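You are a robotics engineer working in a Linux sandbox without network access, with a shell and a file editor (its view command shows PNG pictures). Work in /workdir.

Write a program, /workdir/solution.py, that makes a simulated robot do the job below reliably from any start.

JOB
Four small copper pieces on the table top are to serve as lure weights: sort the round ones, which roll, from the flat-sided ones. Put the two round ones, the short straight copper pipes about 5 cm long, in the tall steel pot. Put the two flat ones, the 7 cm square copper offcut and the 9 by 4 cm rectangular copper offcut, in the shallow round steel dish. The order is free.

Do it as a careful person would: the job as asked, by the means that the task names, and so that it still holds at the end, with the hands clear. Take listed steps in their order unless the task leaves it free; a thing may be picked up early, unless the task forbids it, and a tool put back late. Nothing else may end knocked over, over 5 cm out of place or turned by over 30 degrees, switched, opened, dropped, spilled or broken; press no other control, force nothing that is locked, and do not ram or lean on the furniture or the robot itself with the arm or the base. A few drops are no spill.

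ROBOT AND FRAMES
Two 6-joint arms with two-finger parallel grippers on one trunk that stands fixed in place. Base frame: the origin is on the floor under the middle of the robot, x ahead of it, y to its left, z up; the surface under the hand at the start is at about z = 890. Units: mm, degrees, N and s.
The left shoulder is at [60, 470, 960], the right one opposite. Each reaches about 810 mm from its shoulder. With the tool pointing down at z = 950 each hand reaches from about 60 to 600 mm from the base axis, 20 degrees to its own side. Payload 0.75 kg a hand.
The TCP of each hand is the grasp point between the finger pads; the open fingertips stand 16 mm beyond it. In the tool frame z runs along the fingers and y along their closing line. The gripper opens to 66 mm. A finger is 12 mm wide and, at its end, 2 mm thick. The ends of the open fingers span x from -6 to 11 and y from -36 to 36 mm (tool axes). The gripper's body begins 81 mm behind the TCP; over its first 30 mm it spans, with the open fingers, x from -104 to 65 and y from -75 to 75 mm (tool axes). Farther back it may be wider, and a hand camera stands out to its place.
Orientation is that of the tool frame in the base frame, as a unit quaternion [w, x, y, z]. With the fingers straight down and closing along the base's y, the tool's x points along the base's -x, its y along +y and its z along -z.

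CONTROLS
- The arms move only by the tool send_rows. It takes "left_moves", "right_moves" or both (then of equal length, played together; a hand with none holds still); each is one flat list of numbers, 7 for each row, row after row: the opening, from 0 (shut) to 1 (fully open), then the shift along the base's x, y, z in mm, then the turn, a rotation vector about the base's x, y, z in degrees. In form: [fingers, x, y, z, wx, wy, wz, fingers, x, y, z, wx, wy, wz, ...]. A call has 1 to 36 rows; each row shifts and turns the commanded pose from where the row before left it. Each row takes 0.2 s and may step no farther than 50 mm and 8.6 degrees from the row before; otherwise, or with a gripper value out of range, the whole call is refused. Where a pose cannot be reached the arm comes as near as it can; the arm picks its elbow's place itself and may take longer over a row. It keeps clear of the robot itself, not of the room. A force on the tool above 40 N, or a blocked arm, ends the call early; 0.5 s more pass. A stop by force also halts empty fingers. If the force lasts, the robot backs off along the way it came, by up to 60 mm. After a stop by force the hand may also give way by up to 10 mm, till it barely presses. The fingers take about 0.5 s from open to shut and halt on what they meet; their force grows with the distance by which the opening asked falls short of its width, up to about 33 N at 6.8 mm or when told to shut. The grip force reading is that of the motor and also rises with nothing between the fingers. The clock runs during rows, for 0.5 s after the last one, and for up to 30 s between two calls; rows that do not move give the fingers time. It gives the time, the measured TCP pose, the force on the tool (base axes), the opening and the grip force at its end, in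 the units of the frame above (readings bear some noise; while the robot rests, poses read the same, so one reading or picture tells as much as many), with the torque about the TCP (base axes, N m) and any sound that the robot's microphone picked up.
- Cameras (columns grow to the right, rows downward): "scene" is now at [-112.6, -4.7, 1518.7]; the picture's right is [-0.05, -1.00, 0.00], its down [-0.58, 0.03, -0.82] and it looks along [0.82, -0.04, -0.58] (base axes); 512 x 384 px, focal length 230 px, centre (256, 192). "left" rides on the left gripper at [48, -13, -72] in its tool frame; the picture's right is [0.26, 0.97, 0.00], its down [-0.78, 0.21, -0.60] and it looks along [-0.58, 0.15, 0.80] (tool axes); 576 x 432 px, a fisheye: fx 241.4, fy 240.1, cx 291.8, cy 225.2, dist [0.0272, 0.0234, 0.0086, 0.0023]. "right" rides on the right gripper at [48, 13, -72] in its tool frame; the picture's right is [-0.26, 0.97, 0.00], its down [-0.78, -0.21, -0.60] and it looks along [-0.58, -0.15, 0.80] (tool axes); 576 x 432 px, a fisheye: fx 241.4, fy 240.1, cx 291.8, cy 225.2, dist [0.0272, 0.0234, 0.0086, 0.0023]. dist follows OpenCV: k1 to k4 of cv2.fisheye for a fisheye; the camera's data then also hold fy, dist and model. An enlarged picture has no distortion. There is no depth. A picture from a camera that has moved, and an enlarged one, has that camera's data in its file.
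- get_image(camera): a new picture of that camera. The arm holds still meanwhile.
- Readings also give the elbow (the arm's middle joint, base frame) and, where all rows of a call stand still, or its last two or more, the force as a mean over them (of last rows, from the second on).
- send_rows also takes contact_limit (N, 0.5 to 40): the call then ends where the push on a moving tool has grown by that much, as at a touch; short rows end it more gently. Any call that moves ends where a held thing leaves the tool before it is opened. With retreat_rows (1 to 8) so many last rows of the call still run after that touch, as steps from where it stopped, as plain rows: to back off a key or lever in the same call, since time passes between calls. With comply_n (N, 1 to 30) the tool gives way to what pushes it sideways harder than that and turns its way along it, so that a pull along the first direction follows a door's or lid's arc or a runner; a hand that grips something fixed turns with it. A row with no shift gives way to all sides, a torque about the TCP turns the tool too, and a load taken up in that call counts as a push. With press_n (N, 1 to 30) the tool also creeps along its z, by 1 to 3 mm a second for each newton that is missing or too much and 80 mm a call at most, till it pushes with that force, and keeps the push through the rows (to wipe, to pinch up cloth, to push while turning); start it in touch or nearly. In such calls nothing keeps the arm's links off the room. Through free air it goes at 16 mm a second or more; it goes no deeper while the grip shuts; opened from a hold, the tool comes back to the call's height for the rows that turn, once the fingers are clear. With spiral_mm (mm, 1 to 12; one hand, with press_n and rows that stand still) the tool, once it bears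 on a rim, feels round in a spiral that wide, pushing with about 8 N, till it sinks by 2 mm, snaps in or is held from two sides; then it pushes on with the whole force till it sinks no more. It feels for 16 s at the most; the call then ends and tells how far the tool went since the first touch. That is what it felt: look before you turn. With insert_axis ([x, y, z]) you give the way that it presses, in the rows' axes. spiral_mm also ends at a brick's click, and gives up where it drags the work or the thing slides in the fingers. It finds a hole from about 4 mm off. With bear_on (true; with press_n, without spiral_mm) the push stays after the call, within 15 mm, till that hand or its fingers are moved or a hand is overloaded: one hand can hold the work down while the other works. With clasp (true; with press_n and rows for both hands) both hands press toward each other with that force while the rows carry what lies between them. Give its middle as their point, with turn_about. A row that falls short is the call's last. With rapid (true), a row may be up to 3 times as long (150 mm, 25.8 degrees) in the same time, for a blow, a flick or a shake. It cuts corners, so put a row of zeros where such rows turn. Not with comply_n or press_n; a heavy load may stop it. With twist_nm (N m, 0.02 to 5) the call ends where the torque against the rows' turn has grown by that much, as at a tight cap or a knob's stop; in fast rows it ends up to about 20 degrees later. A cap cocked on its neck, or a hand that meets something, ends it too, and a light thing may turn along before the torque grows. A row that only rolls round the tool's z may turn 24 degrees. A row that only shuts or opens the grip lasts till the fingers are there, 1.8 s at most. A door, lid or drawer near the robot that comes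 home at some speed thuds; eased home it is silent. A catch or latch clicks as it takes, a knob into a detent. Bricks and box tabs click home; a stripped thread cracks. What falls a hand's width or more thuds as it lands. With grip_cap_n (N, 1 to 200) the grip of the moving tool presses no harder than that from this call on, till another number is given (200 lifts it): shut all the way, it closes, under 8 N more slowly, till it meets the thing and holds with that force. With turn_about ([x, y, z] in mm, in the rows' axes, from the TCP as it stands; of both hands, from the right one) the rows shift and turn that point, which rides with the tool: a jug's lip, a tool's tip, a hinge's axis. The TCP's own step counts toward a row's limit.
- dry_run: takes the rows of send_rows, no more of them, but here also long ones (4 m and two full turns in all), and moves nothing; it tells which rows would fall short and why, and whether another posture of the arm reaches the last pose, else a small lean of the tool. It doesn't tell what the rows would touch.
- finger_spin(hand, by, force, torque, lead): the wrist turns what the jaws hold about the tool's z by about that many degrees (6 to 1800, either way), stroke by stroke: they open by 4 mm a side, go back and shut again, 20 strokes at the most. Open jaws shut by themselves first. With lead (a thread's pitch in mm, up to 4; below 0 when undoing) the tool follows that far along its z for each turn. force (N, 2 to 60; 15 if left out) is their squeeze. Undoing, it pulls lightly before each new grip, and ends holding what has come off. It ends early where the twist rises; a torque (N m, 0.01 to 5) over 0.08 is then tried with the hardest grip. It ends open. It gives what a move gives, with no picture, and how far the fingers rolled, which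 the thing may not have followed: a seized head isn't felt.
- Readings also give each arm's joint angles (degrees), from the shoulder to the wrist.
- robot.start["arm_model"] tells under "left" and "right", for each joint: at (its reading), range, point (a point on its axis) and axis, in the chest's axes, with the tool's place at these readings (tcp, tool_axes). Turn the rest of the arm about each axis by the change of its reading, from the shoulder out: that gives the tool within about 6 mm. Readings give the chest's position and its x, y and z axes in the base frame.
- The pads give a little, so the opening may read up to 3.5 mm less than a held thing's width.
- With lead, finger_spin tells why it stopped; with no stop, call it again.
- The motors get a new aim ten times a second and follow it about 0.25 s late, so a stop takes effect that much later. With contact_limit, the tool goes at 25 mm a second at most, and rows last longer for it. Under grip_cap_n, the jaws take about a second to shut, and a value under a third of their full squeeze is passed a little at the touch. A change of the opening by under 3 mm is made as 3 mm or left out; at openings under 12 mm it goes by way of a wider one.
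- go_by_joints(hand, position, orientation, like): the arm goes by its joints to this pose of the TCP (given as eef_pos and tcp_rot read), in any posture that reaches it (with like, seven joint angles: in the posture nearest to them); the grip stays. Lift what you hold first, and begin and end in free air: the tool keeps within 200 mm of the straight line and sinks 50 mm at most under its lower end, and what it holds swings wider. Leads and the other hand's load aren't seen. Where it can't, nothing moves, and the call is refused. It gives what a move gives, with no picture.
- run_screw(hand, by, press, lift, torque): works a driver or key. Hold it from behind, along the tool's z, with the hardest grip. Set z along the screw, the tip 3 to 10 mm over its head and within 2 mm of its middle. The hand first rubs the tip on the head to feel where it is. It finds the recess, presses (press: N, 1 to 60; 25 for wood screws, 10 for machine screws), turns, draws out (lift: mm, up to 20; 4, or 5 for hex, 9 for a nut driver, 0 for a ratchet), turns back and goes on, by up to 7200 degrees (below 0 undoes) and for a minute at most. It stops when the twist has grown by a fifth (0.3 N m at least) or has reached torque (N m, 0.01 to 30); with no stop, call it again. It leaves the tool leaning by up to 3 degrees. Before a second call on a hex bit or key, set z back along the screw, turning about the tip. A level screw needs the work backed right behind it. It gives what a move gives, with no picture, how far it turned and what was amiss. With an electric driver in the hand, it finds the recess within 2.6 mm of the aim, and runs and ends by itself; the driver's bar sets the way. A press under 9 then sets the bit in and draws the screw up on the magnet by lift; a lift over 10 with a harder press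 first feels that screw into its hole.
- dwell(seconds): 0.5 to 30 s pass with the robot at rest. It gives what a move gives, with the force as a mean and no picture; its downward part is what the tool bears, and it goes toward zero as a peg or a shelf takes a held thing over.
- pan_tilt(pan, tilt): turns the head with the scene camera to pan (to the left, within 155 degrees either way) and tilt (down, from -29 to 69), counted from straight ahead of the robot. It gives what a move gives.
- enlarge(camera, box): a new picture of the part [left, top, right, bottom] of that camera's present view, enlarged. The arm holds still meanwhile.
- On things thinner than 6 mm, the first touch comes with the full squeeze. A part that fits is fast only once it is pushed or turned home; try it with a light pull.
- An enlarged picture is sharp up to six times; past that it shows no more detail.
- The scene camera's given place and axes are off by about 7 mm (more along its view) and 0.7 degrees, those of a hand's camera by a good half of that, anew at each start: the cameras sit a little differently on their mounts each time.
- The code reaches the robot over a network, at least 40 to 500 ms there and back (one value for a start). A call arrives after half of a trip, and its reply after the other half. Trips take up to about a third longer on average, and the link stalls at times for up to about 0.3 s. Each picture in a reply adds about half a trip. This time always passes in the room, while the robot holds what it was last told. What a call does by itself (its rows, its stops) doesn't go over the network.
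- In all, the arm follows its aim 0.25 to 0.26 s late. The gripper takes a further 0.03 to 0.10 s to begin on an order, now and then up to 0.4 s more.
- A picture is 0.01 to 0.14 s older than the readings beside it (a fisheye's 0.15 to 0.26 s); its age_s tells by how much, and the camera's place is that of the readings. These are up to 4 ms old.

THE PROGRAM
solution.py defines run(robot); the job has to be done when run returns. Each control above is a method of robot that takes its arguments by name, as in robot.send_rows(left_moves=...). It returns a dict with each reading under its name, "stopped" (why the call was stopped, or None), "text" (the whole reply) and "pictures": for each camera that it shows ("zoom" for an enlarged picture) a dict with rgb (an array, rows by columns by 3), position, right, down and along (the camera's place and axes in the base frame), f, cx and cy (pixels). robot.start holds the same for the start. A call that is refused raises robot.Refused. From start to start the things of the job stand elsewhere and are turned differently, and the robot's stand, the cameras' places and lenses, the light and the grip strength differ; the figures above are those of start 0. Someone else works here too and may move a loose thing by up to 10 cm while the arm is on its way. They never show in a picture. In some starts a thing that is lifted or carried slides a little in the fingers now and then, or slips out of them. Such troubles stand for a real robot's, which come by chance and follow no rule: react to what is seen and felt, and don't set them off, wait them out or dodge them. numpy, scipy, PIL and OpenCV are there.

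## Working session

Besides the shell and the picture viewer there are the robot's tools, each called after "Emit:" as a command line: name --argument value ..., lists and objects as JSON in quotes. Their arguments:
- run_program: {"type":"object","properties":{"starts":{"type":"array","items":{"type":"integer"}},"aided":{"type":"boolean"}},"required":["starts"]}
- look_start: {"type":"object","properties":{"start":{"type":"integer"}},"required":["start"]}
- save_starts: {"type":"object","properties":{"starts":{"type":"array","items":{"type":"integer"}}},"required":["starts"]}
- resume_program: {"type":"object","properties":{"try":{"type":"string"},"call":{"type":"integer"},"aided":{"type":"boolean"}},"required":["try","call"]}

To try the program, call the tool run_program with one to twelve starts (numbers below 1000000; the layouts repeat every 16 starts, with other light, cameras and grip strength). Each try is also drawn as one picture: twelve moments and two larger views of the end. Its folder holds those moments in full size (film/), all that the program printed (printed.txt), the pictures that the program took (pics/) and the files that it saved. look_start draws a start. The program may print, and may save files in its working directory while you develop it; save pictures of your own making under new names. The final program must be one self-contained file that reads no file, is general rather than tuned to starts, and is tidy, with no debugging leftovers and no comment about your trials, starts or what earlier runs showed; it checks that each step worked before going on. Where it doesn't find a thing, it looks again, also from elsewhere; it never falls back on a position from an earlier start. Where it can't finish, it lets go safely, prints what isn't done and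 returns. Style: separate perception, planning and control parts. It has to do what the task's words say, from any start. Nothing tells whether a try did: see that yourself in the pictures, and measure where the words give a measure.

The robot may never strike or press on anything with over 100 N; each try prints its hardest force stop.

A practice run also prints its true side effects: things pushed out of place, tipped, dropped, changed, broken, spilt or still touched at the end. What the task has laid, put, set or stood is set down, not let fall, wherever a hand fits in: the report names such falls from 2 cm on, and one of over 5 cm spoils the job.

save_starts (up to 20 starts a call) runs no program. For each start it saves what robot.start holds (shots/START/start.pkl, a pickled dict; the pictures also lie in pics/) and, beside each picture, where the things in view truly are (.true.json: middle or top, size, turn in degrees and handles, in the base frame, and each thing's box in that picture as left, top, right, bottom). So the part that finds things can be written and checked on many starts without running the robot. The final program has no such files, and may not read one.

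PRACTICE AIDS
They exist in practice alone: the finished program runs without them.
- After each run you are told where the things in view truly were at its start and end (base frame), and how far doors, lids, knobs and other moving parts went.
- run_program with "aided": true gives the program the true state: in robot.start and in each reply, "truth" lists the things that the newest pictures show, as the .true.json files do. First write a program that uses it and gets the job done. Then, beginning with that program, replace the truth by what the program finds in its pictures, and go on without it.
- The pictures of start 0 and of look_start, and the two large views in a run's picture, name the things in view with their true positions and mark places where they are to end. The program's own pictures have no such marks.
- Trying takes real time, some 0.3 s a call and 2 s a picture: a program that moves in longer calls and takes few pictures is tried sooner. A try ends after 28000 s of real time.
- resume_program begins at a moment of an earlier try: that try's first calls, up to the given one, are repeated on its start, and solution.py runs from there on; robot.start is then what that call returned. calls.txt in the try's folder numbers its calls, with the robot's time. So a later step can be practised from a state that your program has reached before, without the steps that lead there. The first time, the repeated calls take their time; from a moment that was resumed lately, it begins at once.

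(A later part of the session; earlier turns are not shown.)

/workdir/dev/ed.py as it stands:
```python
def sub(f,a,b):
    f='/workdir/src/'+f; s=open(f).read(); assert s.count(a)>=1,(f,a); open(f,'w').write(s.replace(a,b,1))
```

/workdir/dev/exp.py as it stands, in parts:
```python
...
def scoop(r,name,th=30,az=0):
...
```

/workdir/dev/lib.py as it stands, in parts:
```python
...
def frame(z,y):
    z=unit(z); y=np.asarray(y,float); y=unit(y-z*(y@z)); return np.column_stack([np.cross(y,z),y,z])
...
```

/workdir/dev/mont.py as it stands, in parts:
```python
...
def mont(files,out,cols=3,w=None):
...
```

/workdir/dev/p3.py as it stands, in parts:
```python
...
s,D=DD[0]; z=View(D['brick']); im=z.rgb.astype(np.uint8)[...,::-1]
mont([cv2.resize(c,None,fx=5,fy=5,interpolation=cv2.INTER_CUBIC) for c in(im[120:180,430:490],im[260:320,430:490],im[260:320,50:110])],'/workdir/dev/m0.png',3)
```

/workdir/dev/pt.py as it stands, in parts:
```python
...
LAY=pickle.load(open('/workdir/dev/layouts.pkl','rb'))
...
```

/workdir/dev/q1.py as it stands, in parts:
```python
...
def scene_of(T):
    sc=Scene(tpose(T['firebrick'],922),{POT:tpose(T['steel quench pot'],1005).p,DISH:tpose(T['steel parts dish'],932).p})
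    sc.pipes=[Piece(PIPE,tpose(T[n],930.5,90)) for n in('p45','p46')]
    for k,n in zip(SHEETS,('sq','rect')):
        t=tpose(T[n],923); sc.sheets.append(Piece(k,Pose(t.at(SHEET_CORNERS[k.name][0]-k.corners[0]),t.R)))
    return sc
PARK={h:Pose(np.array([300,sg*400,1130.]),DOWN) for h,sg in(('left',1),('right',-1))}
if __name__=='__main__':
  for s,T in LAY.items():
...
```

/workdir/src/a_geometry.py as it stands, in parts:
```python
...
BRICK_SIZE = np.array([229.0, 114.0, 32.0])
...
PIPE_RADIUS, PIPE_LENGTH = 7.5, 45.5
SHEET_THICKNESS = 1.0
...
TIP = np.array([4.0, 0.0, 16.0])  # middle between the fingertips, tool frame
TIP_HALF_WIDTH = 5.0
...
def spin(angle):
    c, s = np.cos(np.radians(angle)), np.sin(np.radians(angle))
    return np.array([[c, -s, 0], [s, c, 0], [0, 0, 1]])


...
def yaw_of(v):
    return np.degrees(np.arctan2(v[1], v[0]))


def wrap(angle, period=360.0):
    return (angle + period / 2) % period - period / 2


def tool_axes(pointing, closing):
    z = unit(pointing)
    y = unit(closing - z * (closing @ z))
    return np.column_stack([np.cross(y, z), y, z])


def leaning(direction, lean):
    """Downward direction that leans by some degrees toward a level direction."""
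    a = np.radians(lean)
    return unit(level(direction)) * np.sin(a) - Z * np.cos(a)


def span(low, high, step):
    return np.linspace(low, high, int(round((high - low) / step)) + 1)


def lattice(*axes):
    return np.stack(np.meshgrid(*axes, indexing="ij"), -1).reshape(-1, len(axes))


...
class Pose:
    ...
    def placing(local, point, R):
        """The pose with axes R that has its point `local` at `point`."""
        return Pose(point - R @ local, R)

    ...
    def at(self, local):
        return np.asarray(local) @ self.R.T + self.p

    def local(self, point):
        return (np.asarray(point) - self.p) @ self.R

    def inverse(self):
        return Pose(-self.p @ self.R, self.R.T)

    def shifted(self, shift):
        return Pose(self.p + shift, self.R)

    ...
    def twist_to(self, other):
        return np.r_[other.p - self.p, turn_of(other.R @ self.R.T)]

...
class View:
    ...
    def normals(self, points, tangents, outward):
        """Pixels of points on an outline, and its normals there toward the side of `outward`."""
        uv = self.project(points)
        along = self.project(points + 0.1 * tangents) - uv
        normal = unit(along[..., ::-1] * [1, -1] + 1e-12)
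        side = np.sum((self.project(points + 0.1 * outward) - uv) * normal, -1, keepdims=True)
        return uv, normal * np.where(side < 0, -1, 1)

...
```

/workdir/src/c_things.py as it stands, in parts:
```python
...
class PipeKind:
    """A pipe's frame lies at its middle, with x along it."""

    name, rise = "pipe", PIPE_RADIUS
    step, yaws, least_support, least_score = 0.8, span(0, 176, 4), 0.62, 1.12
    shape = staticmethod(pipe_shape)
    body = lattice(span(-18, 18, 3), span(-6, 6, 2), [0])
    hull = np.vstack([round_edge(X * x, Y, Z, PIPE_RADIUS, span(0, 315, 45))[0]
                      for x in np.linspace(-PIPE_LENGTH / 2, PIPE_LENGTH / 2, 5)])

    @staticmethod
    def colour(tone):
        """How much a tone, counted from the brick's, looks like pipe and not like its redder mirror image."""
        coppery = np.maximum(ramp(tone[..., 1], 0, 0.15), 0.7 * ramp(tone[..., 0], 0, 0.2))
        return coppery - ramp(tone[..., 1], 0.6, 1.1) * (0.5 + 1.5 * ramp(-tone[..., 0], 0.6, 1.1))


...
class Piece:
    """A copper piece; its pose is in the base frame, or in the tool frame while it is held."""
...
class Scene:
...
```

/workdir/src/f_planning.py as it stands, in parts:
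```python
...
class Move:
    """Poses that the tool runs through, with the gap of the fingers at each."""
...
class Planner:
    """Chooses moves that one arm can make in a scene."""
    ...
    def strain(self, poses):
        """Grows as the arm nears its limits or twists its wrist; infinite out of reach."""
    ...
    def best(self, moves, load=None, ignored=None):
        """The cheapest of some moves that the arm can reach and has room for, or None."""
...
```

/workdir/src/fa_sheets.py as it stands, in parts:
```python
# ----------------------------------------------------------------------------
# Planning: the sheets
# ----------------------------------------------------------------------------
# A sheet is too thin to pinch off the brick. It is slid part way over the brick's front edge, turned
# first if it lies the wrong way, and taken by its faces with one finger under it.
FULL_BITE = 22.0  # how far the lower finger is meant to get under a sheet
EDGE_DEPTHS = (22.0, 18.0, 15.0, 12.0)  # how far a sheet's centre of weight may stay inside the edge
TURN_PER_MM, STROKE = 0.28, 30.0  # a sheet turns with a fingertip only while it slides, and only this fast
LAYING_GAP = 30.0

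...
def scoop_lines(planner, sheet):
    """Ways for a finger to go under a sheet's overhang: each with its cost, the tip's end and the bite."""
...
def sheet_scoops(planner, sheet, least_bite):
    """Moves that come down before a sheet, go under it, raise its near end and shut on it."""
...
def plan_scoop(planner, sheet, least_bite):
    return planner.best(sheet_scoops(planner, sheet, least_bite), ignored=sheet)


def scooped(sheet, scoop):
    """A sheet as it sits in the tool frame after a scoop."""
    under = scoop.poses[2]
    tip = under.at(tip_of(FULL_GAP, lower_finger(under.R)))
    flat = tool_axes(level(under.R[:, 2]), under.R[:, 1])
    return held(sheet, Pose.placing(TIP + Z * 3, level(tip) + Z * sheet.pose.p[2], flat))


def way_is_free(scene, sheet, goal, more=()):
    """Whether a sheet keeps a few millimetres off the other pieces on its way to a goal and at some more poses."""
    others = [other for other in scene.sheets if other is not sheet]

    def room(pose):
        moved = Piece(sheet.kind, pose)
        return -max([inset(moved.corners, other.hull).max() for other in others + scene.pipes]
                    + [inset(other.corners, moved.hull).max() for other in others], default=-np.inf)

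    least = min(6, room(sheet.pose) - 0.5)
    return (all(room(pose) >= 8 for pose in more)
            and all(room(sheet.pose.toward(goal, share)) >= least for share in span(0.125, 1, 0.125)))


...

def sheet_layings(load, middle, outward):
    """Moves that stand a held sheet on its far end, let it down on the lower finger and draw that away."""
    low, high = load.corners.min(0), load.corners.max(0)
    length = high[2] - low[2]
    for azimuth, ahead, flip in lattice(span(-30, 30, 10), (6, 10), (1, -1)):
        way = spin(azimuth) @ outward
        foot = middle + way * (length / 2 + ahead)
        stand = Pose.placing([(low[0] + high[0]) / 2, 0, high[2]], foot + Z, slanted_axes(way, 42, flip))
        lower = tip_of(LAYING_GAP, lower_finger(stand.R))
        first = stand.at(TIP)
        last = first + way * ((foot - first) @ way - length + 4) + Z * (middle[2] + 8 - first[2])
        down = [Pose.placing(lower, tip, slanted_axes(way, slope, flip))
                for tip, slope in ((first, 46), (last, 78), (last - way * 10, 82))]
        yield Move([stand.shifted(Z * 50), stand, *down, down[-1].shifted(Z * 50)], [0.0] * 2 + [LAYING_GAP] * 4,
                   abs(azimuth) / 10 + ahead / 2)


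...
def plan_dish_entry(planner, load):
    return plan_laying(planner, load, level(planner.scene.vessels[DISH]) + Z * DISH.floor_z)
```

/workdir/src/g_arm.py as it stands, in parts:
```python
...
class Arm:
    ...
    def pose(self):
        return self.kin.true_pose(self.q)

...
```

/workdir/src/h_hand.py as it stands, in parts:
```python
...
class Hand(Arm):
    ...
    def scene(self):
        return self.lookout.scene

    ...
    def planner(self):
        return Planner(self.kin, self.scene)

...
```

Emit:
resume_program --try "013_start38" --call 239

```text
start 38: the program ran to its end; ended at 884 s after 170 calls; force stops 0; side effects: none; picture: runs/016_start38/film.png
truly, at the start (base frame, mm): short copper pipe middle [300.0, 78.0, 930.0], turned -149.0 degrees; steel quench pot middle [505.0, 8.0, 948.0], turned 153.0 degrees; short copper pipe middle [284.0, -32.0, 930.0], turned -162.0 degrees; copper offcut middle [275.0, -37.0, 922.0], turned -72.0 degrees; dish top [349.0, -180.0, 904.0], turned -90.0 degrees; copper offcut middle [293.0, 71.0, 922.0], turned -149.0 degrees; steel parts dish middle [349.0, -180.0, 911.0], turned -90.0 degrees; firebrick middle [309.0, 40.0, 906.0], turned -90.0 degrees; first bend of the curved copper strip middle [553.0, 372.0, 890.0], turned to 0.0 degrees (shut 0.0, open 70.0); second bend of the curved copper strip middle [554.0, 327.0, 890.0], turned to 0.0 degrees (shut 0.0, open 70.0); third bend of the curved copper strip middle [558.0, 281.0, 890.0], turned to 0.0 degrees (shut 0.0, open 70.0)
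truly, at the end (base frame, mm): steel quench pot middle [505.0, 8.0, 948.0], turned 153.0 degrees; copper offcut middle [320.0, 31.0, 922.0], turned -97.0 degrees; dish top [350.0, -182.0, 904.0], turned -87.0 degrees; copper offcut middle [361.0, -180.0, 904.0], turned 145.0 degrees; firebrick middle [310.0, 43.0, 906.0], turned -90.0 degrees; steel parts dish middle [350.0, -182.0, 911.0], turned -87.0 degrees; fifth bend of the curved copper strip middle [586.0, 148.0, 890.0], turned to 0.0 degrees (shut 0.0, open 70.0); first bend of the curved copper strip middle [553.0, 372.0, 890.0], turned to 0.0 degrees (shut 0.0, open 70.0); second bend of the curved copper strip middle [554.0, 327.0, 890.0], turned to 0.0 degrees (shut 0.0, open 70.0); fourth bend of the curved copper strip middle [574.0, 192.0, 890.0], turned to 0.0 degrees (shut 0.0, open 70.0); third bend of the curved copper strip middle [558.0, 281.0, 890.0], turned to 0.0 degrees (shut 0.0, open 70.0); curved copper strip middle [564.0, 236.0, 890.0], turned -90.0 degrees
truly, parts that move: first bend of the curved copper strip turns from 0 (shut) to 70 (open) degrees: 0 at the start, 0 to 0 on the way, 0 at the end; second bend of the curved copper strip turns from 0 (shut) to 70 (open) degrees: 0 at the start, 0 to 0 on the way, 0 at the end; third bend of the curved copper strip turns from 0 (shut) to 70 (open) degrees: 0 at the start, 0 to 0 on the way, 0 at the end; fourth bend of the curved copper strip turns from 0 (shut) to 70 (open) degrees: 0 at the start, 0 to 0 on the way, 0 at the end; fifth bend of the curved copper strip turns from 0 (shut) to 70 (open) degrees: 0 at the start, 0 to 0 on the way, 0 at the end; sixth bend of the curved copper strip turns from 0 (shut) to 70 (open)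 degrees: 0 at the start, 0 to 0 on the way, 0 at the end
.   0. 110.   2.] F [2.0, 4.7, 2.1]
147   fix [ 0.6  0.7 -0.1] [ 0.3 -0.2  0.1]
156   fix [-0.7 -1.  -0.2] [0.  0.1 0. ]
157   at right [288.8 -19.6 959.6] q [ 64.  58.  14.  -5. 123.   1.] F [-3.6, -6.7, 0.2]
158   fix [-0.2  0.7 -3. ] [-0.6  0.4  0.1]
167   fix [0.3 0.7 2.3] [ 0.5 -0.1 -0.1]
flat ly 0 lx 0 gap 0 depth 8 d [1. 0.] | finger [32.   2.7] z 922.3 922.2 lean [-0.7  0.2] F [ 5. 13. 20.] [-14. -20.   2.] | sheet [17.1  8.9] -17
flat ly 0 lx 0 gap 0 depth 8 d [-1. -0.] | finger [-35.9  -0.7] z 921.0 921.8 lean [-0.5 -0.8] F [17. 28.  7.] [14. 27.  5.] | sheet [-22.9  -4.4] -12
flat ly 0 lx 0 gap 0 depth 8 d [0. 1.] | finger [ 3.7 37.1] z 922.2 922.5 lean [-0.3  0.5] F [ 1.  2. 16.] [ -9. -20.   4.] | sheet [-4.9 21.2] -8
flat ly 0 lx 0 gap 0 depth 8 d [-0. -1.] | finger [  4.1 -23.5] z 921.1 923.1 lean [-0.4  0.8] F [-1. -4. 11.] [13. 34.  7.] | sheet [-0.3 -6.7] -1
thin ly 0 lx 0 gap 0 depth 8 d [1. 0.] | finger [35.3  0.9] z 922.5 922.2 lean [0.3 0.9] F [ 7. 17. 18.] [-13. -24.   0.] | sheet [31.9 -0.4] -8
thin ly 0 lx 0 gap 0 depth 8 d [-1. -0.] | finger [-33.6  -1.2] z 922.7 922.9 lean [-0.8  0.9] F [16. 30.  9.] [16. 28.  6.] | sheet [-28.8   4.7] 1
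top ly -15 lx 0 gap 0 depth 16 d [1. 0.] | finger [19.2  4.1] z 923.6 922.8 lean [-16.2   0.5] F [ 2. 10. 20.] [-14. -16.   6.] | sheet [3.7 1.5] -0
top ly -15 lx 0 gap 0 depth 16 d [1. 0.] | finger [19.6  4.2] z 923.6 923.5 lean [-16.4   0.8] F [ 3. 11. 22.] [-13. -15.   6.] | sheet [3.3 1.2] -0
top ly 5 lx 0 gap 0 depth 16 d [1. 0.] | finger [19.5  4.7] z 924.2 924.0 lean [2.9 0.6] F [13. 28. 10.] [ -9. -10.   9.] | sheet [4.  0.9] -0
top ly 5 lx 0 gap 0 depth 16 d [1. 0.] | finger [17.6  3.1] z 924.1 923.8 lean [3.1 0.8] F [12. 27. 12.] [ 2. 15. 19.] | sheet [3.2 0.7] 0
top ly -5 lx 0 gap 0 depth 16 d [1. 0.] | finger [17.9  6. ] z 923.3 923.2 lean [-6.2  0.9] F [ 5. 14. 24.] [-17. -21.   6.] | sheet [3.3 2.3] 0
top ly -5 lx 0 gap 0 depth 16 d [-1. -0.] | finger [-24.1   0.1] z 923.1 922.6 lean [-6.7 -0.4] F [ 4.  9. 22.] [11. 20.  7.] | sheet [-2.7  0.9] 0
top ly 0 lx 5 gap 0 depth 16 d [1. 0.] | finger [18.3  4. ] z 923.4 923.6 lean [-1.7 -4.4] F [ 8. 22. 10.] [-16. -24.   4.] | sheet [18.8  3.6] 1
top ly 0 lx -5 gap 0 depth 16 d [-1. -0.] | finger [-22.8  -2.3] z 923.6 922.3 lean [-1.4  4.5] F [15. 28.  8.] [16. 29.  8.] | sheet [-2.9  0.3] -0
top ly 15 lx 0 gap 0 depth 16 d [-1. -0.] | finger [-18.8   8.3] z 920.9 919.4 lean [12.5 -0.1] F [ -6. -14.  18.] [6. 6. 6.] | sheet [-4.8  1.2] -1
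```

```bash
cd /workdir && cat dev/q1.py | head -40; cd dev; cat > q3.py <<'EOF'
from q1 import *
def top(sc,img=None,k=1.6,extra=()):
    im=np.full((int(190*k),int(300*k),3),255,np.uint8) if img is None else img
    f=lambda p:np.int32((sc.brick.local(p)[...,:2]*[1,-1]+[150,110])*k)
    cv2.polylines(im,[f(sc.brick.at([[114.5,57,0],[-114.5,57,0],[-114.5,-57,0],[114.5,-57,0]]))],True,(0,0,0))
    for s in sc.sheets: cv2.polylines(im,[f(s.corners)],True,(0,90,200),2); cv2.circle(im,tuple(f(s.pose.p).tolist()),2,(0,0,0),-1)
    for v,r in sc.vessels.items(): cv2.circle(im,tuple(f(r).tolist()),int(v.rim_radius*k),(150,150,150),1)
    for pts,col in extra: cv2.polylines(im,[f(pts)],False,col,1)
    return im
if __name__=='__main__':
    ims=[]
    for s,T in LAY.items():
        sc=scene_of(T); im=top(sc,k=1.1); cv2.putText(im,'%d x%d y%d'%(s,*sc.brick.p[:2]),(3,200),0,.5,(0,0,0)); ims.append(im)
    mont(ims,'/workdir/dev/m0.png',4)
EOF
python3 q3.py
```

```text
from pt import *
st=pickle.load(open('/workdir/shots/0/start.pkl','rb'))
KIN={h:Kinematics(st,h) for h in('left','right')}
def scene_of(T):
    sc=Scene(tpose(T['firebrick'],922),{POT:tpose(T['steel quench pot'],1005).p,DISH:tpose(T['steel parts dish'],932).p})
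    sc.pipes=[Piece(PIPE,tpose(T[n],930.5,90)) for n in('p45','p46')]
    for k,n in zip(SHEETS,('sq','rect')):
        t=tpose(T[n],923); sc.sheets.append(Piece(k,Pose(t.at(SHEET_CORNERS[k.name][0]-k.corners[0]),t.R)))
    return sc
PARK={h:Pose(np.array([300,sg*400,1130.]),DOWN) for h,sg in(('left',1),('right',-1))}
if __name__=='__main__':
  for s,T in LAY.items():
    sc=scene_of(T); pl={h:Planner(k,sc) for h,k in KIN.items()}; out=[s]; t0=time.time()
    for pipe in sc.pipes:
        try:
            side,g,taker=plan_pipe(pl,pipe); p=pl[side]; load=held(pipe,g.poses[-1]); lean=lambda g:round(np.degrees(np.arccos(-g.R[2,2])))
            out+=['|',side,'lean',lean(g.poses[-1]),'c%.0f'%g.cost,len(p.route(p.kin.solve(PARK[side]),g.poses[0],36))]
            if taker:
                m=plan_pipe_rest(p,load,pipe,taker); laid=Piece(PIPE,m.poses[-1]@load.pose); out+=['RELAY',pipe.pose.p[:2],laid.pose.p[:2]]; p=taker
                g=p.best(pipe_grasps(laid,36),ignored=pipe); load=held(laid,g.poses[-1]); out+=['lean',lean(g.poses[-1])]
            e=plan_pot_entry(p,load); q=p.kin.solve(e.poses[0])
            out+=['pot lean',lean(e.poses[-1]),'fall %.0f'%((e.poses[-1]@load.pose).p[2]-901.5),'slack %.0f'%p.kin.slack(q),'q6 %.0f'%q[5],len(p.route(p.kin.solve(g.poses[0]),e.poses[0],15,load))]
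        except Trouble as e: out+=[e]
    print(*out,'%.1fs'%(time.time()-t0))
```

View /workdir/dev/m0.png

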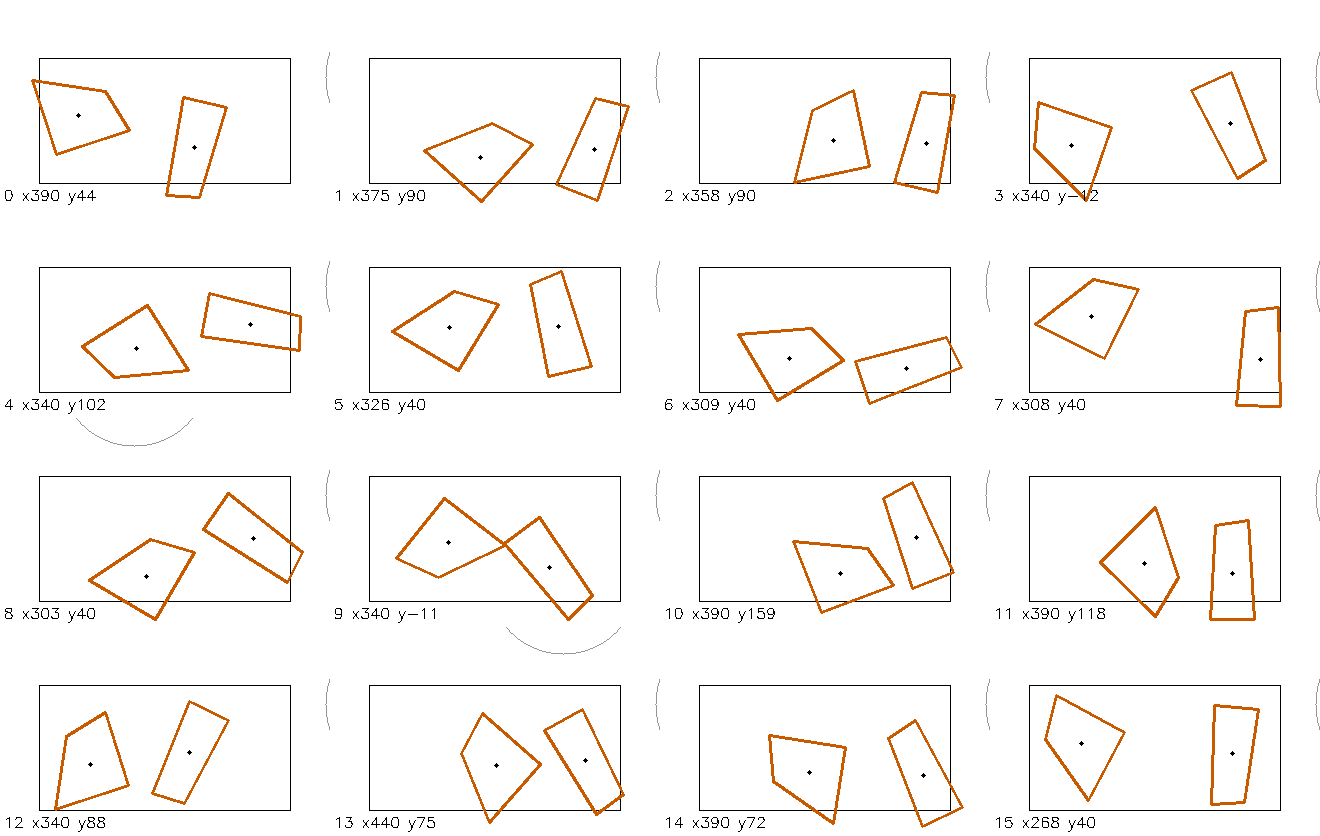

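```bash
cd /workdir && cp -r src dev/src_topdrag && python3 - <<'EOF'
s=open('src/fa_sheets.py').read()
a=s.index('def way_is_free'); b=s.index('def sheet_layings')
s=s[:a]+s[b:]
s=s.replace('''EDGE_DEPTHS = (22.0, 18.0, 15.0, 12.0)  # how far a sheet's centre of weight may stay inside the edge
TURN_PER_MM, STROKE = 0.28, 30.0  # a sheet turns with a fingertip only while it slides, and only this fast
''','')
s=s.replace('''# Planning: the sheets
''','''# Planning: taking up a sheet and laying it down
''').replace('''It is slid part way over the brick's front edge, turned
# first if it lies the wrong way, and taken by its faces with one finger under it.''','''It is pushed part way over the brick's front edge and
# taken by its faces, with one finger under it.''')
open('src/fa_sheets.py','w').write(s)
EOF
cat > src/fb_pushes.py <<'EOF'
# ----------------------------------------------------------------------------
# Planning: pushing a sheet to the edge
# ----------------------------------------------------------------------------
# The shut fingertips slide on the brick and push the sheet's rim. Here places and directions are complex
# numbers, in the frame of the brick or of the sheet.
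FRICTION_RADIUS = 42.0  # the lever with which friction holds a sheet against turning
LEAST_DEPTH = 13.0  # how far a sheet's centre of weight stays inside every edge
STAND_OFF = 7.0  # between the fingers and the sheet as they come down
TIP_THICKNESS = 2.2
PUSH_LENGTHS = span(3, 60, 3)


def plane(points):
    return points[..., 0] + 1j * points[..., 1]


def space(z):
    return np.array([z.real, z.imag, 0])


def apart(corners, points):
    """How far some points all lie outside one side of a convex polygon."""
    sides = np.roll(corners, -1, -1) - corners
    offsets = (points[..., None, :] - corners[..., None]) * np.conj(sides / np.abs(sides))[..., None]
    return (-offsets.imag).min(-1).max(-1)


@dataclass
class Push:
    """The point of a sheet's rim that is pushed, the normal into the sheet, and its poses on the way; in its frame."""

    point: np.ndarray
    normal: np.ndarray
    track: list


class PushSearch:
    """Looks for the shortest series of pushes after which the arm of `taker` can scoop a sheet."""

    def __init__(self, taker, sheet):
        self.scene, self.kind = taker.scene, sheet.kind
        self.corners = plane(sheet.kind.corners)
        self.obstacles = [plane(self.scene.brick.local(other.corners))
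                          for other in self.scene.sheets + self.scene.pipes if other is not sheet]
        start = self.scene.brick.inverse() @ sheet.pose
        self.start = plane(start.p), plane(start.R[:, 0])
        self.list_pushes()
        self.list_goals(taker, sheet)

    def list_pushes(self):
        pushes = []
        for a, b in zip(self.corners, np.roll(self.corners, -1)):
            length = abs(b - a)
            pushes += [(a + (b - a) * at / length, 1j * (b - a) / length, slant)
                       for at, slant in lattice(span(8, length - 8, 7), (-24, -12, 0, 12, 24))]
        points, self.normals, slants = np.array(pushes).T[..., None]
        slide = self.normals * np.exp(1j * np.radians(slants.real))
        rate = (np.conj(points) * slide).imag / FRICTION_RADIUS ** 2
        lengths = PUSH_LENGTHS / np.abs(slide + 1j * rate * points)
        angles = rate * lengths
        self.points, self.turns = points, np.exp(1j * angles)
        self.shifts = slide * lengths * np.sinc(angles / (2 * np.pi)) * np.exp(0.5j * angles)
        self.costs = 50 + PUSH_LENGTHS * (0.5 + (slants.real / 24) ** 2 / 2) + np.degrees(np.abs(angles)) / 3

    def lying(self, place, facing):
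        pose = Pose(space(place) + Z * SHEET_THICKNESS, spin(np.angle(facing, deg=True)))
        return Piece(self.kind, self.scene.brick @ pose)

    def list_goals(self, taker, sheet):
        """For each turn of the sheet, how far it reaches out; and the places along the edge where it can be taken."""
        self.yaws, front = span(-180, 180, 4), -0.5j * BRICK_SIZE[1]
        facings = np.exp(1j * np.radians(self.yaws))
        reaches = 40 + np.array([max(bite for *_, bite in scoop_lines(taker, self.lying(front + 40j, facing)))
                                 for facing in facings])
        self.reaches = np.min([np.interp(self.yaws + off, self.yaws, reaches, period=360) for off in (-4, 0, 4)], 0)
        good = self.yaws[self.reaches > LEAST_DEPTH + FULL_BITE]
        self.turns_left = np.abs(wrap(self.yaws[:, None] - good)).min(1)
        self.alongs = span(-100, 100, 10)
        facing = facings[self.reaches.argmax()]
        scoops = [taker.best(sheet_scoops(taker, self.lying(front + along + 20j, facing), 18), ignored=sheet)
                  for along in self.alongs]
        good = self.alongs[[scoop is not None and taker.strain(scoop.poses) < 6 for scoop in scoops]]
        self.slides_left = np.abs(self.alongs[:, None] - good).min(1, initial=1000)

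    def way_left(self, places, facings):
        """About how many millimetres of pushing are left, and how far a finger would get under the sheet."""
        yaws, depths = np.angle(facings, deg=True), places.imag + BRICK_SIZE[1] / 2
        bites = np.minimum(np.interp(yaws, self.yaws, self.reaches) - depths, FULL_BITE + 2)
        slides = np.interp(places.real, self.alongs, self.slides_left)
        turns = np.interp(yaws, self.yaws, self.turns_left)
        return np.maximum(depths - 18, 0) + 2 * turns + slides, np.where(slides > 0, 0, bites)

    def within(self, places):
        return np.minimum(BRICK_SIZE[0] / 2 - np.abs(places.real), BRICK_SIZE[1] / 2 - np.abs(places.imag))

    def room(self, places, facings):
        corners = places[..., None] + facings[..., None] * self.corners
        return np.min([np.maximum(apart(corners, other), apart(other, corners)) for other in self.obstacles]
                      + [np.full(places.shape, np.inf)], 0)

    def expand(self, place, facing):
        """The poses that each push leads through, and what it costs to go that far; infinite where it cannot be done."""
        places, facings = place + facing * self.shifts, facing * self.turns
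        landing = place + facing * (self.points - self.normals * (STAND_OFF + TIP_THICKNESS))
        tips = np.hstack([landing, places + facings * (self.points - self.normals * TIP_THICKNESS)])
        footing = np.min([self.within(tips) - 4] + [apart(other, tips[..., None]) - 8 for other in self.obstacles], 0)
        footing = np.minimum.accumulate(footing, 1)[:, 1:]
        free = ((footing > 0) & (self.within(places) >= min(LEAST_DEPTH, self.within(place)))
                & (self.room(places, facings) >= min(5, self.room(np.array(place), np.array(facing)))))
        costs = self.costs + 4 * np.maximum(5 - footing, 0)
        return places, facings, np.where(np.logical_and.accumulate(free, 1), costs, np.inf)

    def plans(self):
        """Series of pushes, each with the sheet as it lies before it, and their costs; the cheapest first."""
        beam, done = [(0.0, *self.start, ())], []
        for _ in range(6):
            places, facings, costs = map(np.array, zip(*(self.expand(place, facing) for _, place, facing, _ in beam)))
            costs += np.array([node[0] for node in beam])[:, None, None]
            left, bites = self.way_left(places, facings)

            def spread(scores, count):
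                chosen = {}
                for flat in np.argsort(scores, None)[:min(np.isfinite(scores).sum(), 100 * count)]:
                    at = np.unravel_index(flat, scores.shape)
                    cell = np.round(places[at] / 8), round(np.angle(facings[at], deg=True) / 10)
                    chosen.setdefault(cell, (at, beam[at[0]][3] + ((*beam[at[0]][1:3], *at[1:]),)))
                return list(chosen.values())[:count]

            totals = np.where(bites > 19, costs + 6 * (FULL_BITE + 2 - bites), np.inf)
            done += [(totals[at], steps) for at, steps in spread(totals, 20)]
            beam = [(costs[at], places[at], facings[at], steps) for at, steps in spread(costs + 2 * left, 60)]
            if not beam or len(done) > 25:
                break
        return [(cost, [(self.lying(place, facing), self.push(*push)) for place, facing, *push in steps])
                for cost, steps in sorted(done, key=lambda plan: plan[0])]

    def push(self, index, last):
        track = [Pose(space(self.shifts[index, step]), spin(np.angle(self.turns[index, step], deg=True)))
                 for step in range(last % 4, last + 1, 4)]
        return Push(space(self.points[index, 0]), space(self.normals[index, 0]), track)


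def plan_push(planner, sheet, push, ignored=None):
    """A move that sets the shut fingertips down beside a sheet and leads them, flat against its rim, along a push."""
    moves = []
    for lean, flip in lattice((0, 15, -15, 30, -30), (1, -1)):
        R = tool_axes(leaning(np.cross(Z, push.normal), lean), flip * push.normal)
        foot = TIP - X * TIP_HALF_WIDTH * np.sign(np.round(R[2, 0], 3))
        touch = Pose.placing(foot, push.point - push.normal * TIP_THICKNESS + Z * (1 + abs(lean) / 30), R)
        landing = touch.shifted(-push.normal * STAND_OFF)
        poses = [landing.shifted(Z * 50), landing, touch, *(pose @ touch for pose in push.track)]
        moves.append(Move([sheet.pose @ pose for pose in poses], [0.0] * len(poses), abs(lean) / 3))
    return planner.best(moves, ignored=ignored or sheet)


def plan_shift(planners, taker):
    """The side, the sheet and the push that begin the best series for any sheet, or None."""
    plans = [(cost, sheet, steps) for sheet in taker.scene.sheets for cost, steps in PushSearch(taker, sheet).plans()]
    for _, sheet, steps in sorted(plans, key=lambda plan: plan[0]):
        sides = []
        for lying, push in steps:
            moves = {side: plan_push(planner, lying, push, sheet) for side, planner in planners.items()}
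            if not any(moves.values()):
                break
            sides.append(min(filter(moves.get, moves), key=lambda side: moves[side].cost))
        else:
            log("  series", len(steps), "cost %.0f" % _)
            return sides[0], sheet, steps[0][1]
    return None
EOF
python3 - <<'EOF'
import sys; sys.path.insert(0,'/workdir/dev')
from ed import sub
sub('c_things.py','''    body = lattice(span(-18, 18, 3)''','''    corners = np.array([[1, 1, 0], [-1, 1, 0], [-1, -1, 0], [1, -1, 0]]) * [PIPE_LENGTH / 2, PIPE_RADIUS, 0]
    body = lattice(span(-18, 18, 3)''')
EOF
cd dev; cat > q2.py <<'EOF'
from q3 import *
ang=lambda g:round(yaw_of(g.R[:,2]))
ims=[]
for s,T in LAY.items():
    if len(sys.argv)>1 and str(s) not in sys.argv[1:]: continue
    sc=scene_of(T); sc.pipes=[]; pl={h:Planner(k,sc) for h,k in KIN.items()}; R=pl['right']; t0=time.time(); out=['==',s]; im=top(sc,k=1.1)
    log=lambda *a:None
    import exp; exp.log=log
    for it in range(12):
        if not sc.sheets: break
        done=False
        for sh in sc.sheets:
            m=plan_scoop(R,sh,16)
            if m:
                load=scooped(sh,m); l=plan_dish_entry(R,load)
                out+=['| scoop',sh.kind.name[:4],ang(m.poses[1]),'c%.0f'%(m.cost+44-26/6),l is not None]; sc.sheets.remove(sh); done=True; break
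        if done: continue
        r=plan_shift(pl,R)
        if not r: out+=['STUCK']; break
        side,sh,pu=r; g=sh.pose@pu.track[-1]; m=plan_push(pl[side],sh,pu)
        out+=['|',side[0],sh.kind.name[:4],np.round(g.p-sh.pose.p)[:2],sh.pose.twist_to(g)[5].round(),'c%.0f'%m.cost]; sh.pose=g
        c=sh.corners; top(Scene(sc.brick,{}),im,1.1,[(np.array([p.at(TIP) for p in m.poses]),(0,0,255)),(np.vstack([c,c[:1]]),(0,160,0))])
    print(*out,'%.1fs'%(time.time()-t0)); ims.append(im)
mont(ims,'/workdir/dev/m0.png',4)
EOF
python3 q2.py
```

```text
== 0 | r rect [-17.   4.] 2.0 c10 | scoop rect 0 c2 True | l squa [-43.   0.] -32.0 c1 | l squa [ -6. -20.] -28.0 c0 | scoop squa 15 c1 True 10.6s
== 1 | r rect [-18.   4.] 0.0 c6 | scoop rect 0 c2 True | l squa [14. 30.] 36.0 c0 | l squa [-16. -38.] 21.0 c0 | l squa [-8. 18.] 21.0 c1 | scoop squa 15 c11 True 15.1s
== 2 | r rect [-23.   3.] -5.0 c5 | scoop rect 0 c2 True | l squa [-26.  33.] 27.0 c1 | scoop squa 15 c8 True 9.1s
== 3 | l squa [-21.   9.] -6.0 c0 | scoop squa 15 c1 True | r rect [-39. -15.] -6.0 c1 | scoop rect 15 c1 True 7.9s
== 4 | r rect [-32.  16.] -24.0 c5 | l rect [-18. -26.] -21.0 c0 | scoop rect 23 c2 True | l squa [ 16. -24.] -27.0 c1 | l squa [-43.   7.] -30.0 c1 | scoop squa 15 c1 True 19.6s
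== 5 | r rect [-7. 13.] 1.0 c0 | l rect [-38. -17.] 1.0 c5 | scoop rect 15 c1 True | l squa [-23. -27.] 35.0 c0 | l squa [-22.  33.] 35.0 c4 | scoop squa 8 c5 True 15.7s
== 6 | r rect [14.  4.] 13.0 c1 | l rect [-22. -17.] 19.0 c3 | scoop rect -7 c5 True | l squa [  7. -32.] -38.0 c1 | l squa [-23. -31.] -35.0 c0 | scoop squa 15 c1 True 16.7s
== 7 | r rect [-15.  -2.] 0.0 c0 | scoop rect 15 c1 True | l squa [-34. -29.] 30.0 c0 | l squa [-22.  33.] 35.0 c1 | scoop squa 8 c5 True 10.5s
== 8 | r rect [-12.  16.] -6.0 c0 | l rect [-33. -28.] -17.0 c5 | scoop rect 23 c2 True | l squa [ 7. 34.] 38.0 c1 | l squa [-16.  36.] 33.0 c1 | scoop squa 15 c7 True 20.2s
== 9 | r rect [-18. -12.] -8.0 c2 | scoop rect 15 c1 True | l squa [-11. -33.] 38.0 c1 | l squa [-30.  -3.] 12.0 c5 | scoop squa -15 c5 True 10.2s
== 10 | l rect [-45. -16.] 5.0 c5 | scoop rect 15 c1 True | l squa [  2. -28.] -32.0 c1 | l squa [-15. -30.] -31.0 c0 | scoop squa 15 c1 True 13.8s
== 11 | l rect [-12.  -2.] 0.0 c5 | scoop rect 15 c1 True | l squa [-21. -21.] -1.0 c0 | scoop squa 15 c1 True 10.4s
== 12 | l rect [-38.  16.] 5.0 c4 | scoop rect 15 c5 True | l squa [-28. -52.] 8.0 c0 | scoop squa 8 c16 True 9.4s
== 13 | l rect [-29. -15.] -4.0 c10 | scoop rect 15 c1 True | r squa [-27.  24.] -1.0 c17 | scoop squa 8 c5 True 9.3s
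== 14 | l rect [-17. -12.] 0.0 c6 | scoop rect 8 c2 True | l squa [-21.   1.] -14.0 c3 | scoop squa 15 c1 True 9.5s
== 15 | r rect [-36.   2.] 4.0 c0 | scoop rect 8 c2 True | l squa [-47.  26.] -2.0 c1 | scoop squa 15 c3 True 7.9s
```

```bash
cd /workdir/dev; cat > q4.py <<'EOF'
from q3 import *
sc=scene_of(LAY[1]); sc.pipes=[]; R=Planner(KIN['right'],sc)
for sh in sc.sheets:
    t=time.time(); S=PushSearch(R,sh); print(time.time()-t); print(np.round(S.reaches[::2]).astype(int)); print(S.slides_left, np.angle(S.start[1],deg=True),S.start[0]); t=time.time(); P=S.plans(); print(time.time()-t,[(round(c),len(s)) for c,s in P][:10])
EOF
python3 q4.py; grep -h -A14 "SCOOP" ../runs/013_start3[23]/printed.txt | cut -c1-140 | head -70
```

```text
2.2302072048187256
[31 34 37 38 38 38 37 34 31 27 25 24 24 26 28 30 31 31 31 30 29 27 26 26 27 29 34 37 39 40 39 37 36 33 28 24 22 22 22 24 25 26 28 28 30 31]
[60. 50. 40. 30. 20. 10.  0.  0.  0.  0.  0.  0.  0.  0.  0.  0.  0. 10. 20. 30. 40.] -42.0 (-13.094296440706856-33.34115532645649j)
0.5849506855010986 [(248, 3), (249, 3), (249, 3), (250, 3), (252, 3), (252, 3), (252, 3), (252, 3), (256, 3), (256, 3)]
4.907731294631958
[14 14 16 17 20 25 33 36 39 41 42 42 43 42 41 38 35 30 25 18 16 15 14 14 16 18 21 27 31 34 36 38 39 39 39 39 39 38 36 35 31 27 20 17 15 14]
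[10.  0.  0.  0.  0.  0.  0.  0. 10. 10.  0.  0.  0.  0.  0.  0.  0.  0.  0.  0.  0.] 69.0 (90.01162752634616-26.051794581015542j)
0.08959269523620605 [(59, 1), (63, 1), (68, 1), (79, 1), (88, 1), (97, 1), (108, 1), (109, 2), (111, 2), (112, 2)]
175 SCOOP rectangular offcut [ 29.3 -32.4   1. ]
176   at right [317.3  18.2 982.9] q [ 82.  33.  76. -67.  75.  14.] F [-2.0, -9.1, 1.4]
177   fix [-1.3  2.   0.1] [-0.2  0.1 -0.3]
177   sight 1.44 [ 0.  -0.4  0. ] 0.0
178   at right [311.3  13.3 996.5] q [ 82.  31.  77. -67.  76.  16.] F [4.2, 21.0, -1.7]
180   fix [0.  0.  0.4] [-0.1 -0.  -0.2]
180   reach miss 1.4 [ 0.2 -1.3  0.5] F [0.4, 4.3, 5.7]
182   fix [-0.4  0.1 -0.1] [-0.   0.  -0.1]
186   reach miss 1.0 [-0.4 -0.2 -0.8] F [0.7, 2.2, 2.0]
188   load 0.0 26.2 22.6
189   load 0.0 26.2 22.6
190   at right [ 420.4 -174.8 1013.2] q [ 48.  -3. 113. -41.  33. -29.] F [9.6, 14.1, 0.3]
190   load 0.0 26.1 22.6
191   rim dish [0.2 1.9 0. ]
192   stand [-0.5 -1.4  1.6] F [-0.3, 0.7, 6.3]
--
328 SCOOP square offcut [-79.  -42.1   1. ]
329   at right [313.4  97.7 983.8] q [ 76.  26.  87. -77.  35.   5.] F [-1.5, -4.1, 2.9]
330   fix [-0.1  0.2 -0.4] [-0.1 -0.   0. ]
330   sight 1.46 [-0.2 -0.6  0. ] 0.0
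331   at right [309.3  95.  992.5] q [ 77.  26.  87. -77.  37.   6.] F [2.8, 3.1, -6.9]
333   fix [-0.4  0.3 -0.1] [-0.  -0.1  0. ]
337   reach miss 0.9 [ 0.2 -0.1 -0.9] F [0.1, 4.7, -6.9]
339   fix [ 0.5 -0.1  0.2] [ 0.1  0.  -0. ]
339   reach miss 1.2 [ 0.9 -0.5  0.6] F [-6.6, -18.6, 2.1]
340   load 0.0 27.0 22.6
341   load 0.0 26.2 22.6
342   at right [ 423.8 -182.  1018.6] q [ 47.  -4. 115. -43.  32. -30.] F [10.2, 13.5, 0.4]
342   load 0.0 26.1 22.6
343   rim dish [0.4 1.4 0. ]
344   stand [-1.4 -1.6  0.4] F [0.4, 1.3, 6.5]
--
 81 SCOOP square offcut [ -9. -45.   1.]
 82   at right [ 378.8   66.6 1001.2] q [59. 36. 49.  0. 66. -0.] F [-10.4, -16.8, -3.7]
 83   fix [ 11.2 -16.    0.4] [ 0.2  2.5 -1.6]
 84   at right [387.5  66.1 977.5] q [ 51.  35.  63.  37.  52. -60.] F [17.0, 19.2, 1.3]
 85   fix [ 2.4 -0.9  1.8] [ 0.5 -0.1 -0.5]
 86   at right [334.1  57.4 976.5] q [ 72.  41.  45. -22.  78.  46.] F [-7.9, -24.2, -7.1]
 87   fix [-0.1  0.3 -1.1] [-0.2 -0.1 -0. ]
 90   at right [306.8  88.6 995.2] q [ 84.  33.  72. -68.  55.  -1.] F [2.4, 21.8, -0.4]
 91   fix [-1.8 -0.1 -0.8] [-0.1 -0.4 -0.2]
 91   sight 1.44 [ 0.1 -0.5  0. ] -0.0
 93   fix [ 0.5 -0.3  0.1] [-0.  -0.1 -0.3]
 96   reach miss 1.2 [ 0.9  0.8 -0.1] F [-2.4, -15.5, 1.9]
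 98   fix [ 0.5 -0.2 -0.1] [ 0.1 -0.  -0.1]
102   reach miss 1.9 [-1.2  1.2  0.9] F [-1.7, -7.7, 2.9]
103   load 0.0 30.5 25.4
--
235 SCOOP rectangular offcut [ 91.4 -33.5   1. ]
236   at right [313.3  -9.2 984.8] q [ 85.  30.  82. -69.  74.  15.] F [-1.2, -16.6, 0.7]
237   fix [-0.2  0.3 -0.6] [-0.1 -0.1  0.1]
237   sight 1.40 [-0.3 -0.2  0. ] -0.0
238   at right [ 309.2  -10.2 1000.2] q [ 86.  28.  81. -69.  76.  16.] F [2.4, 1.7, -6.7]
240   fix [-0.2  0.2  0.3] [ 0.1  0.1 -0. ]
241   reach miss 1.2 [ 0.9 -0.7  0.2] F [-0.4, -16.7, 0.9]
243   fix [-0.1  0.5  0.1] [-0.  0.  0.]
244   reach miss 0.3 [-0.2  0.2 -0. ] F [-0.7, -8.8, 1.2]
245   load 0.0 30.5 25.4
246   load 0.0 30.2 25.4
247   at right [ 419.2 -142.6 1008.5] q [ 55.   1. 110. -44.  33. -30.] F [6.4, 13.7, 0.5]
247   load 0.0 30.1 25.4
248   rim dish [1.4 0.2 0. ]
249   stand [-1.2 -1.4  0.3] F [-0.2, 1.9, 5.7]
```

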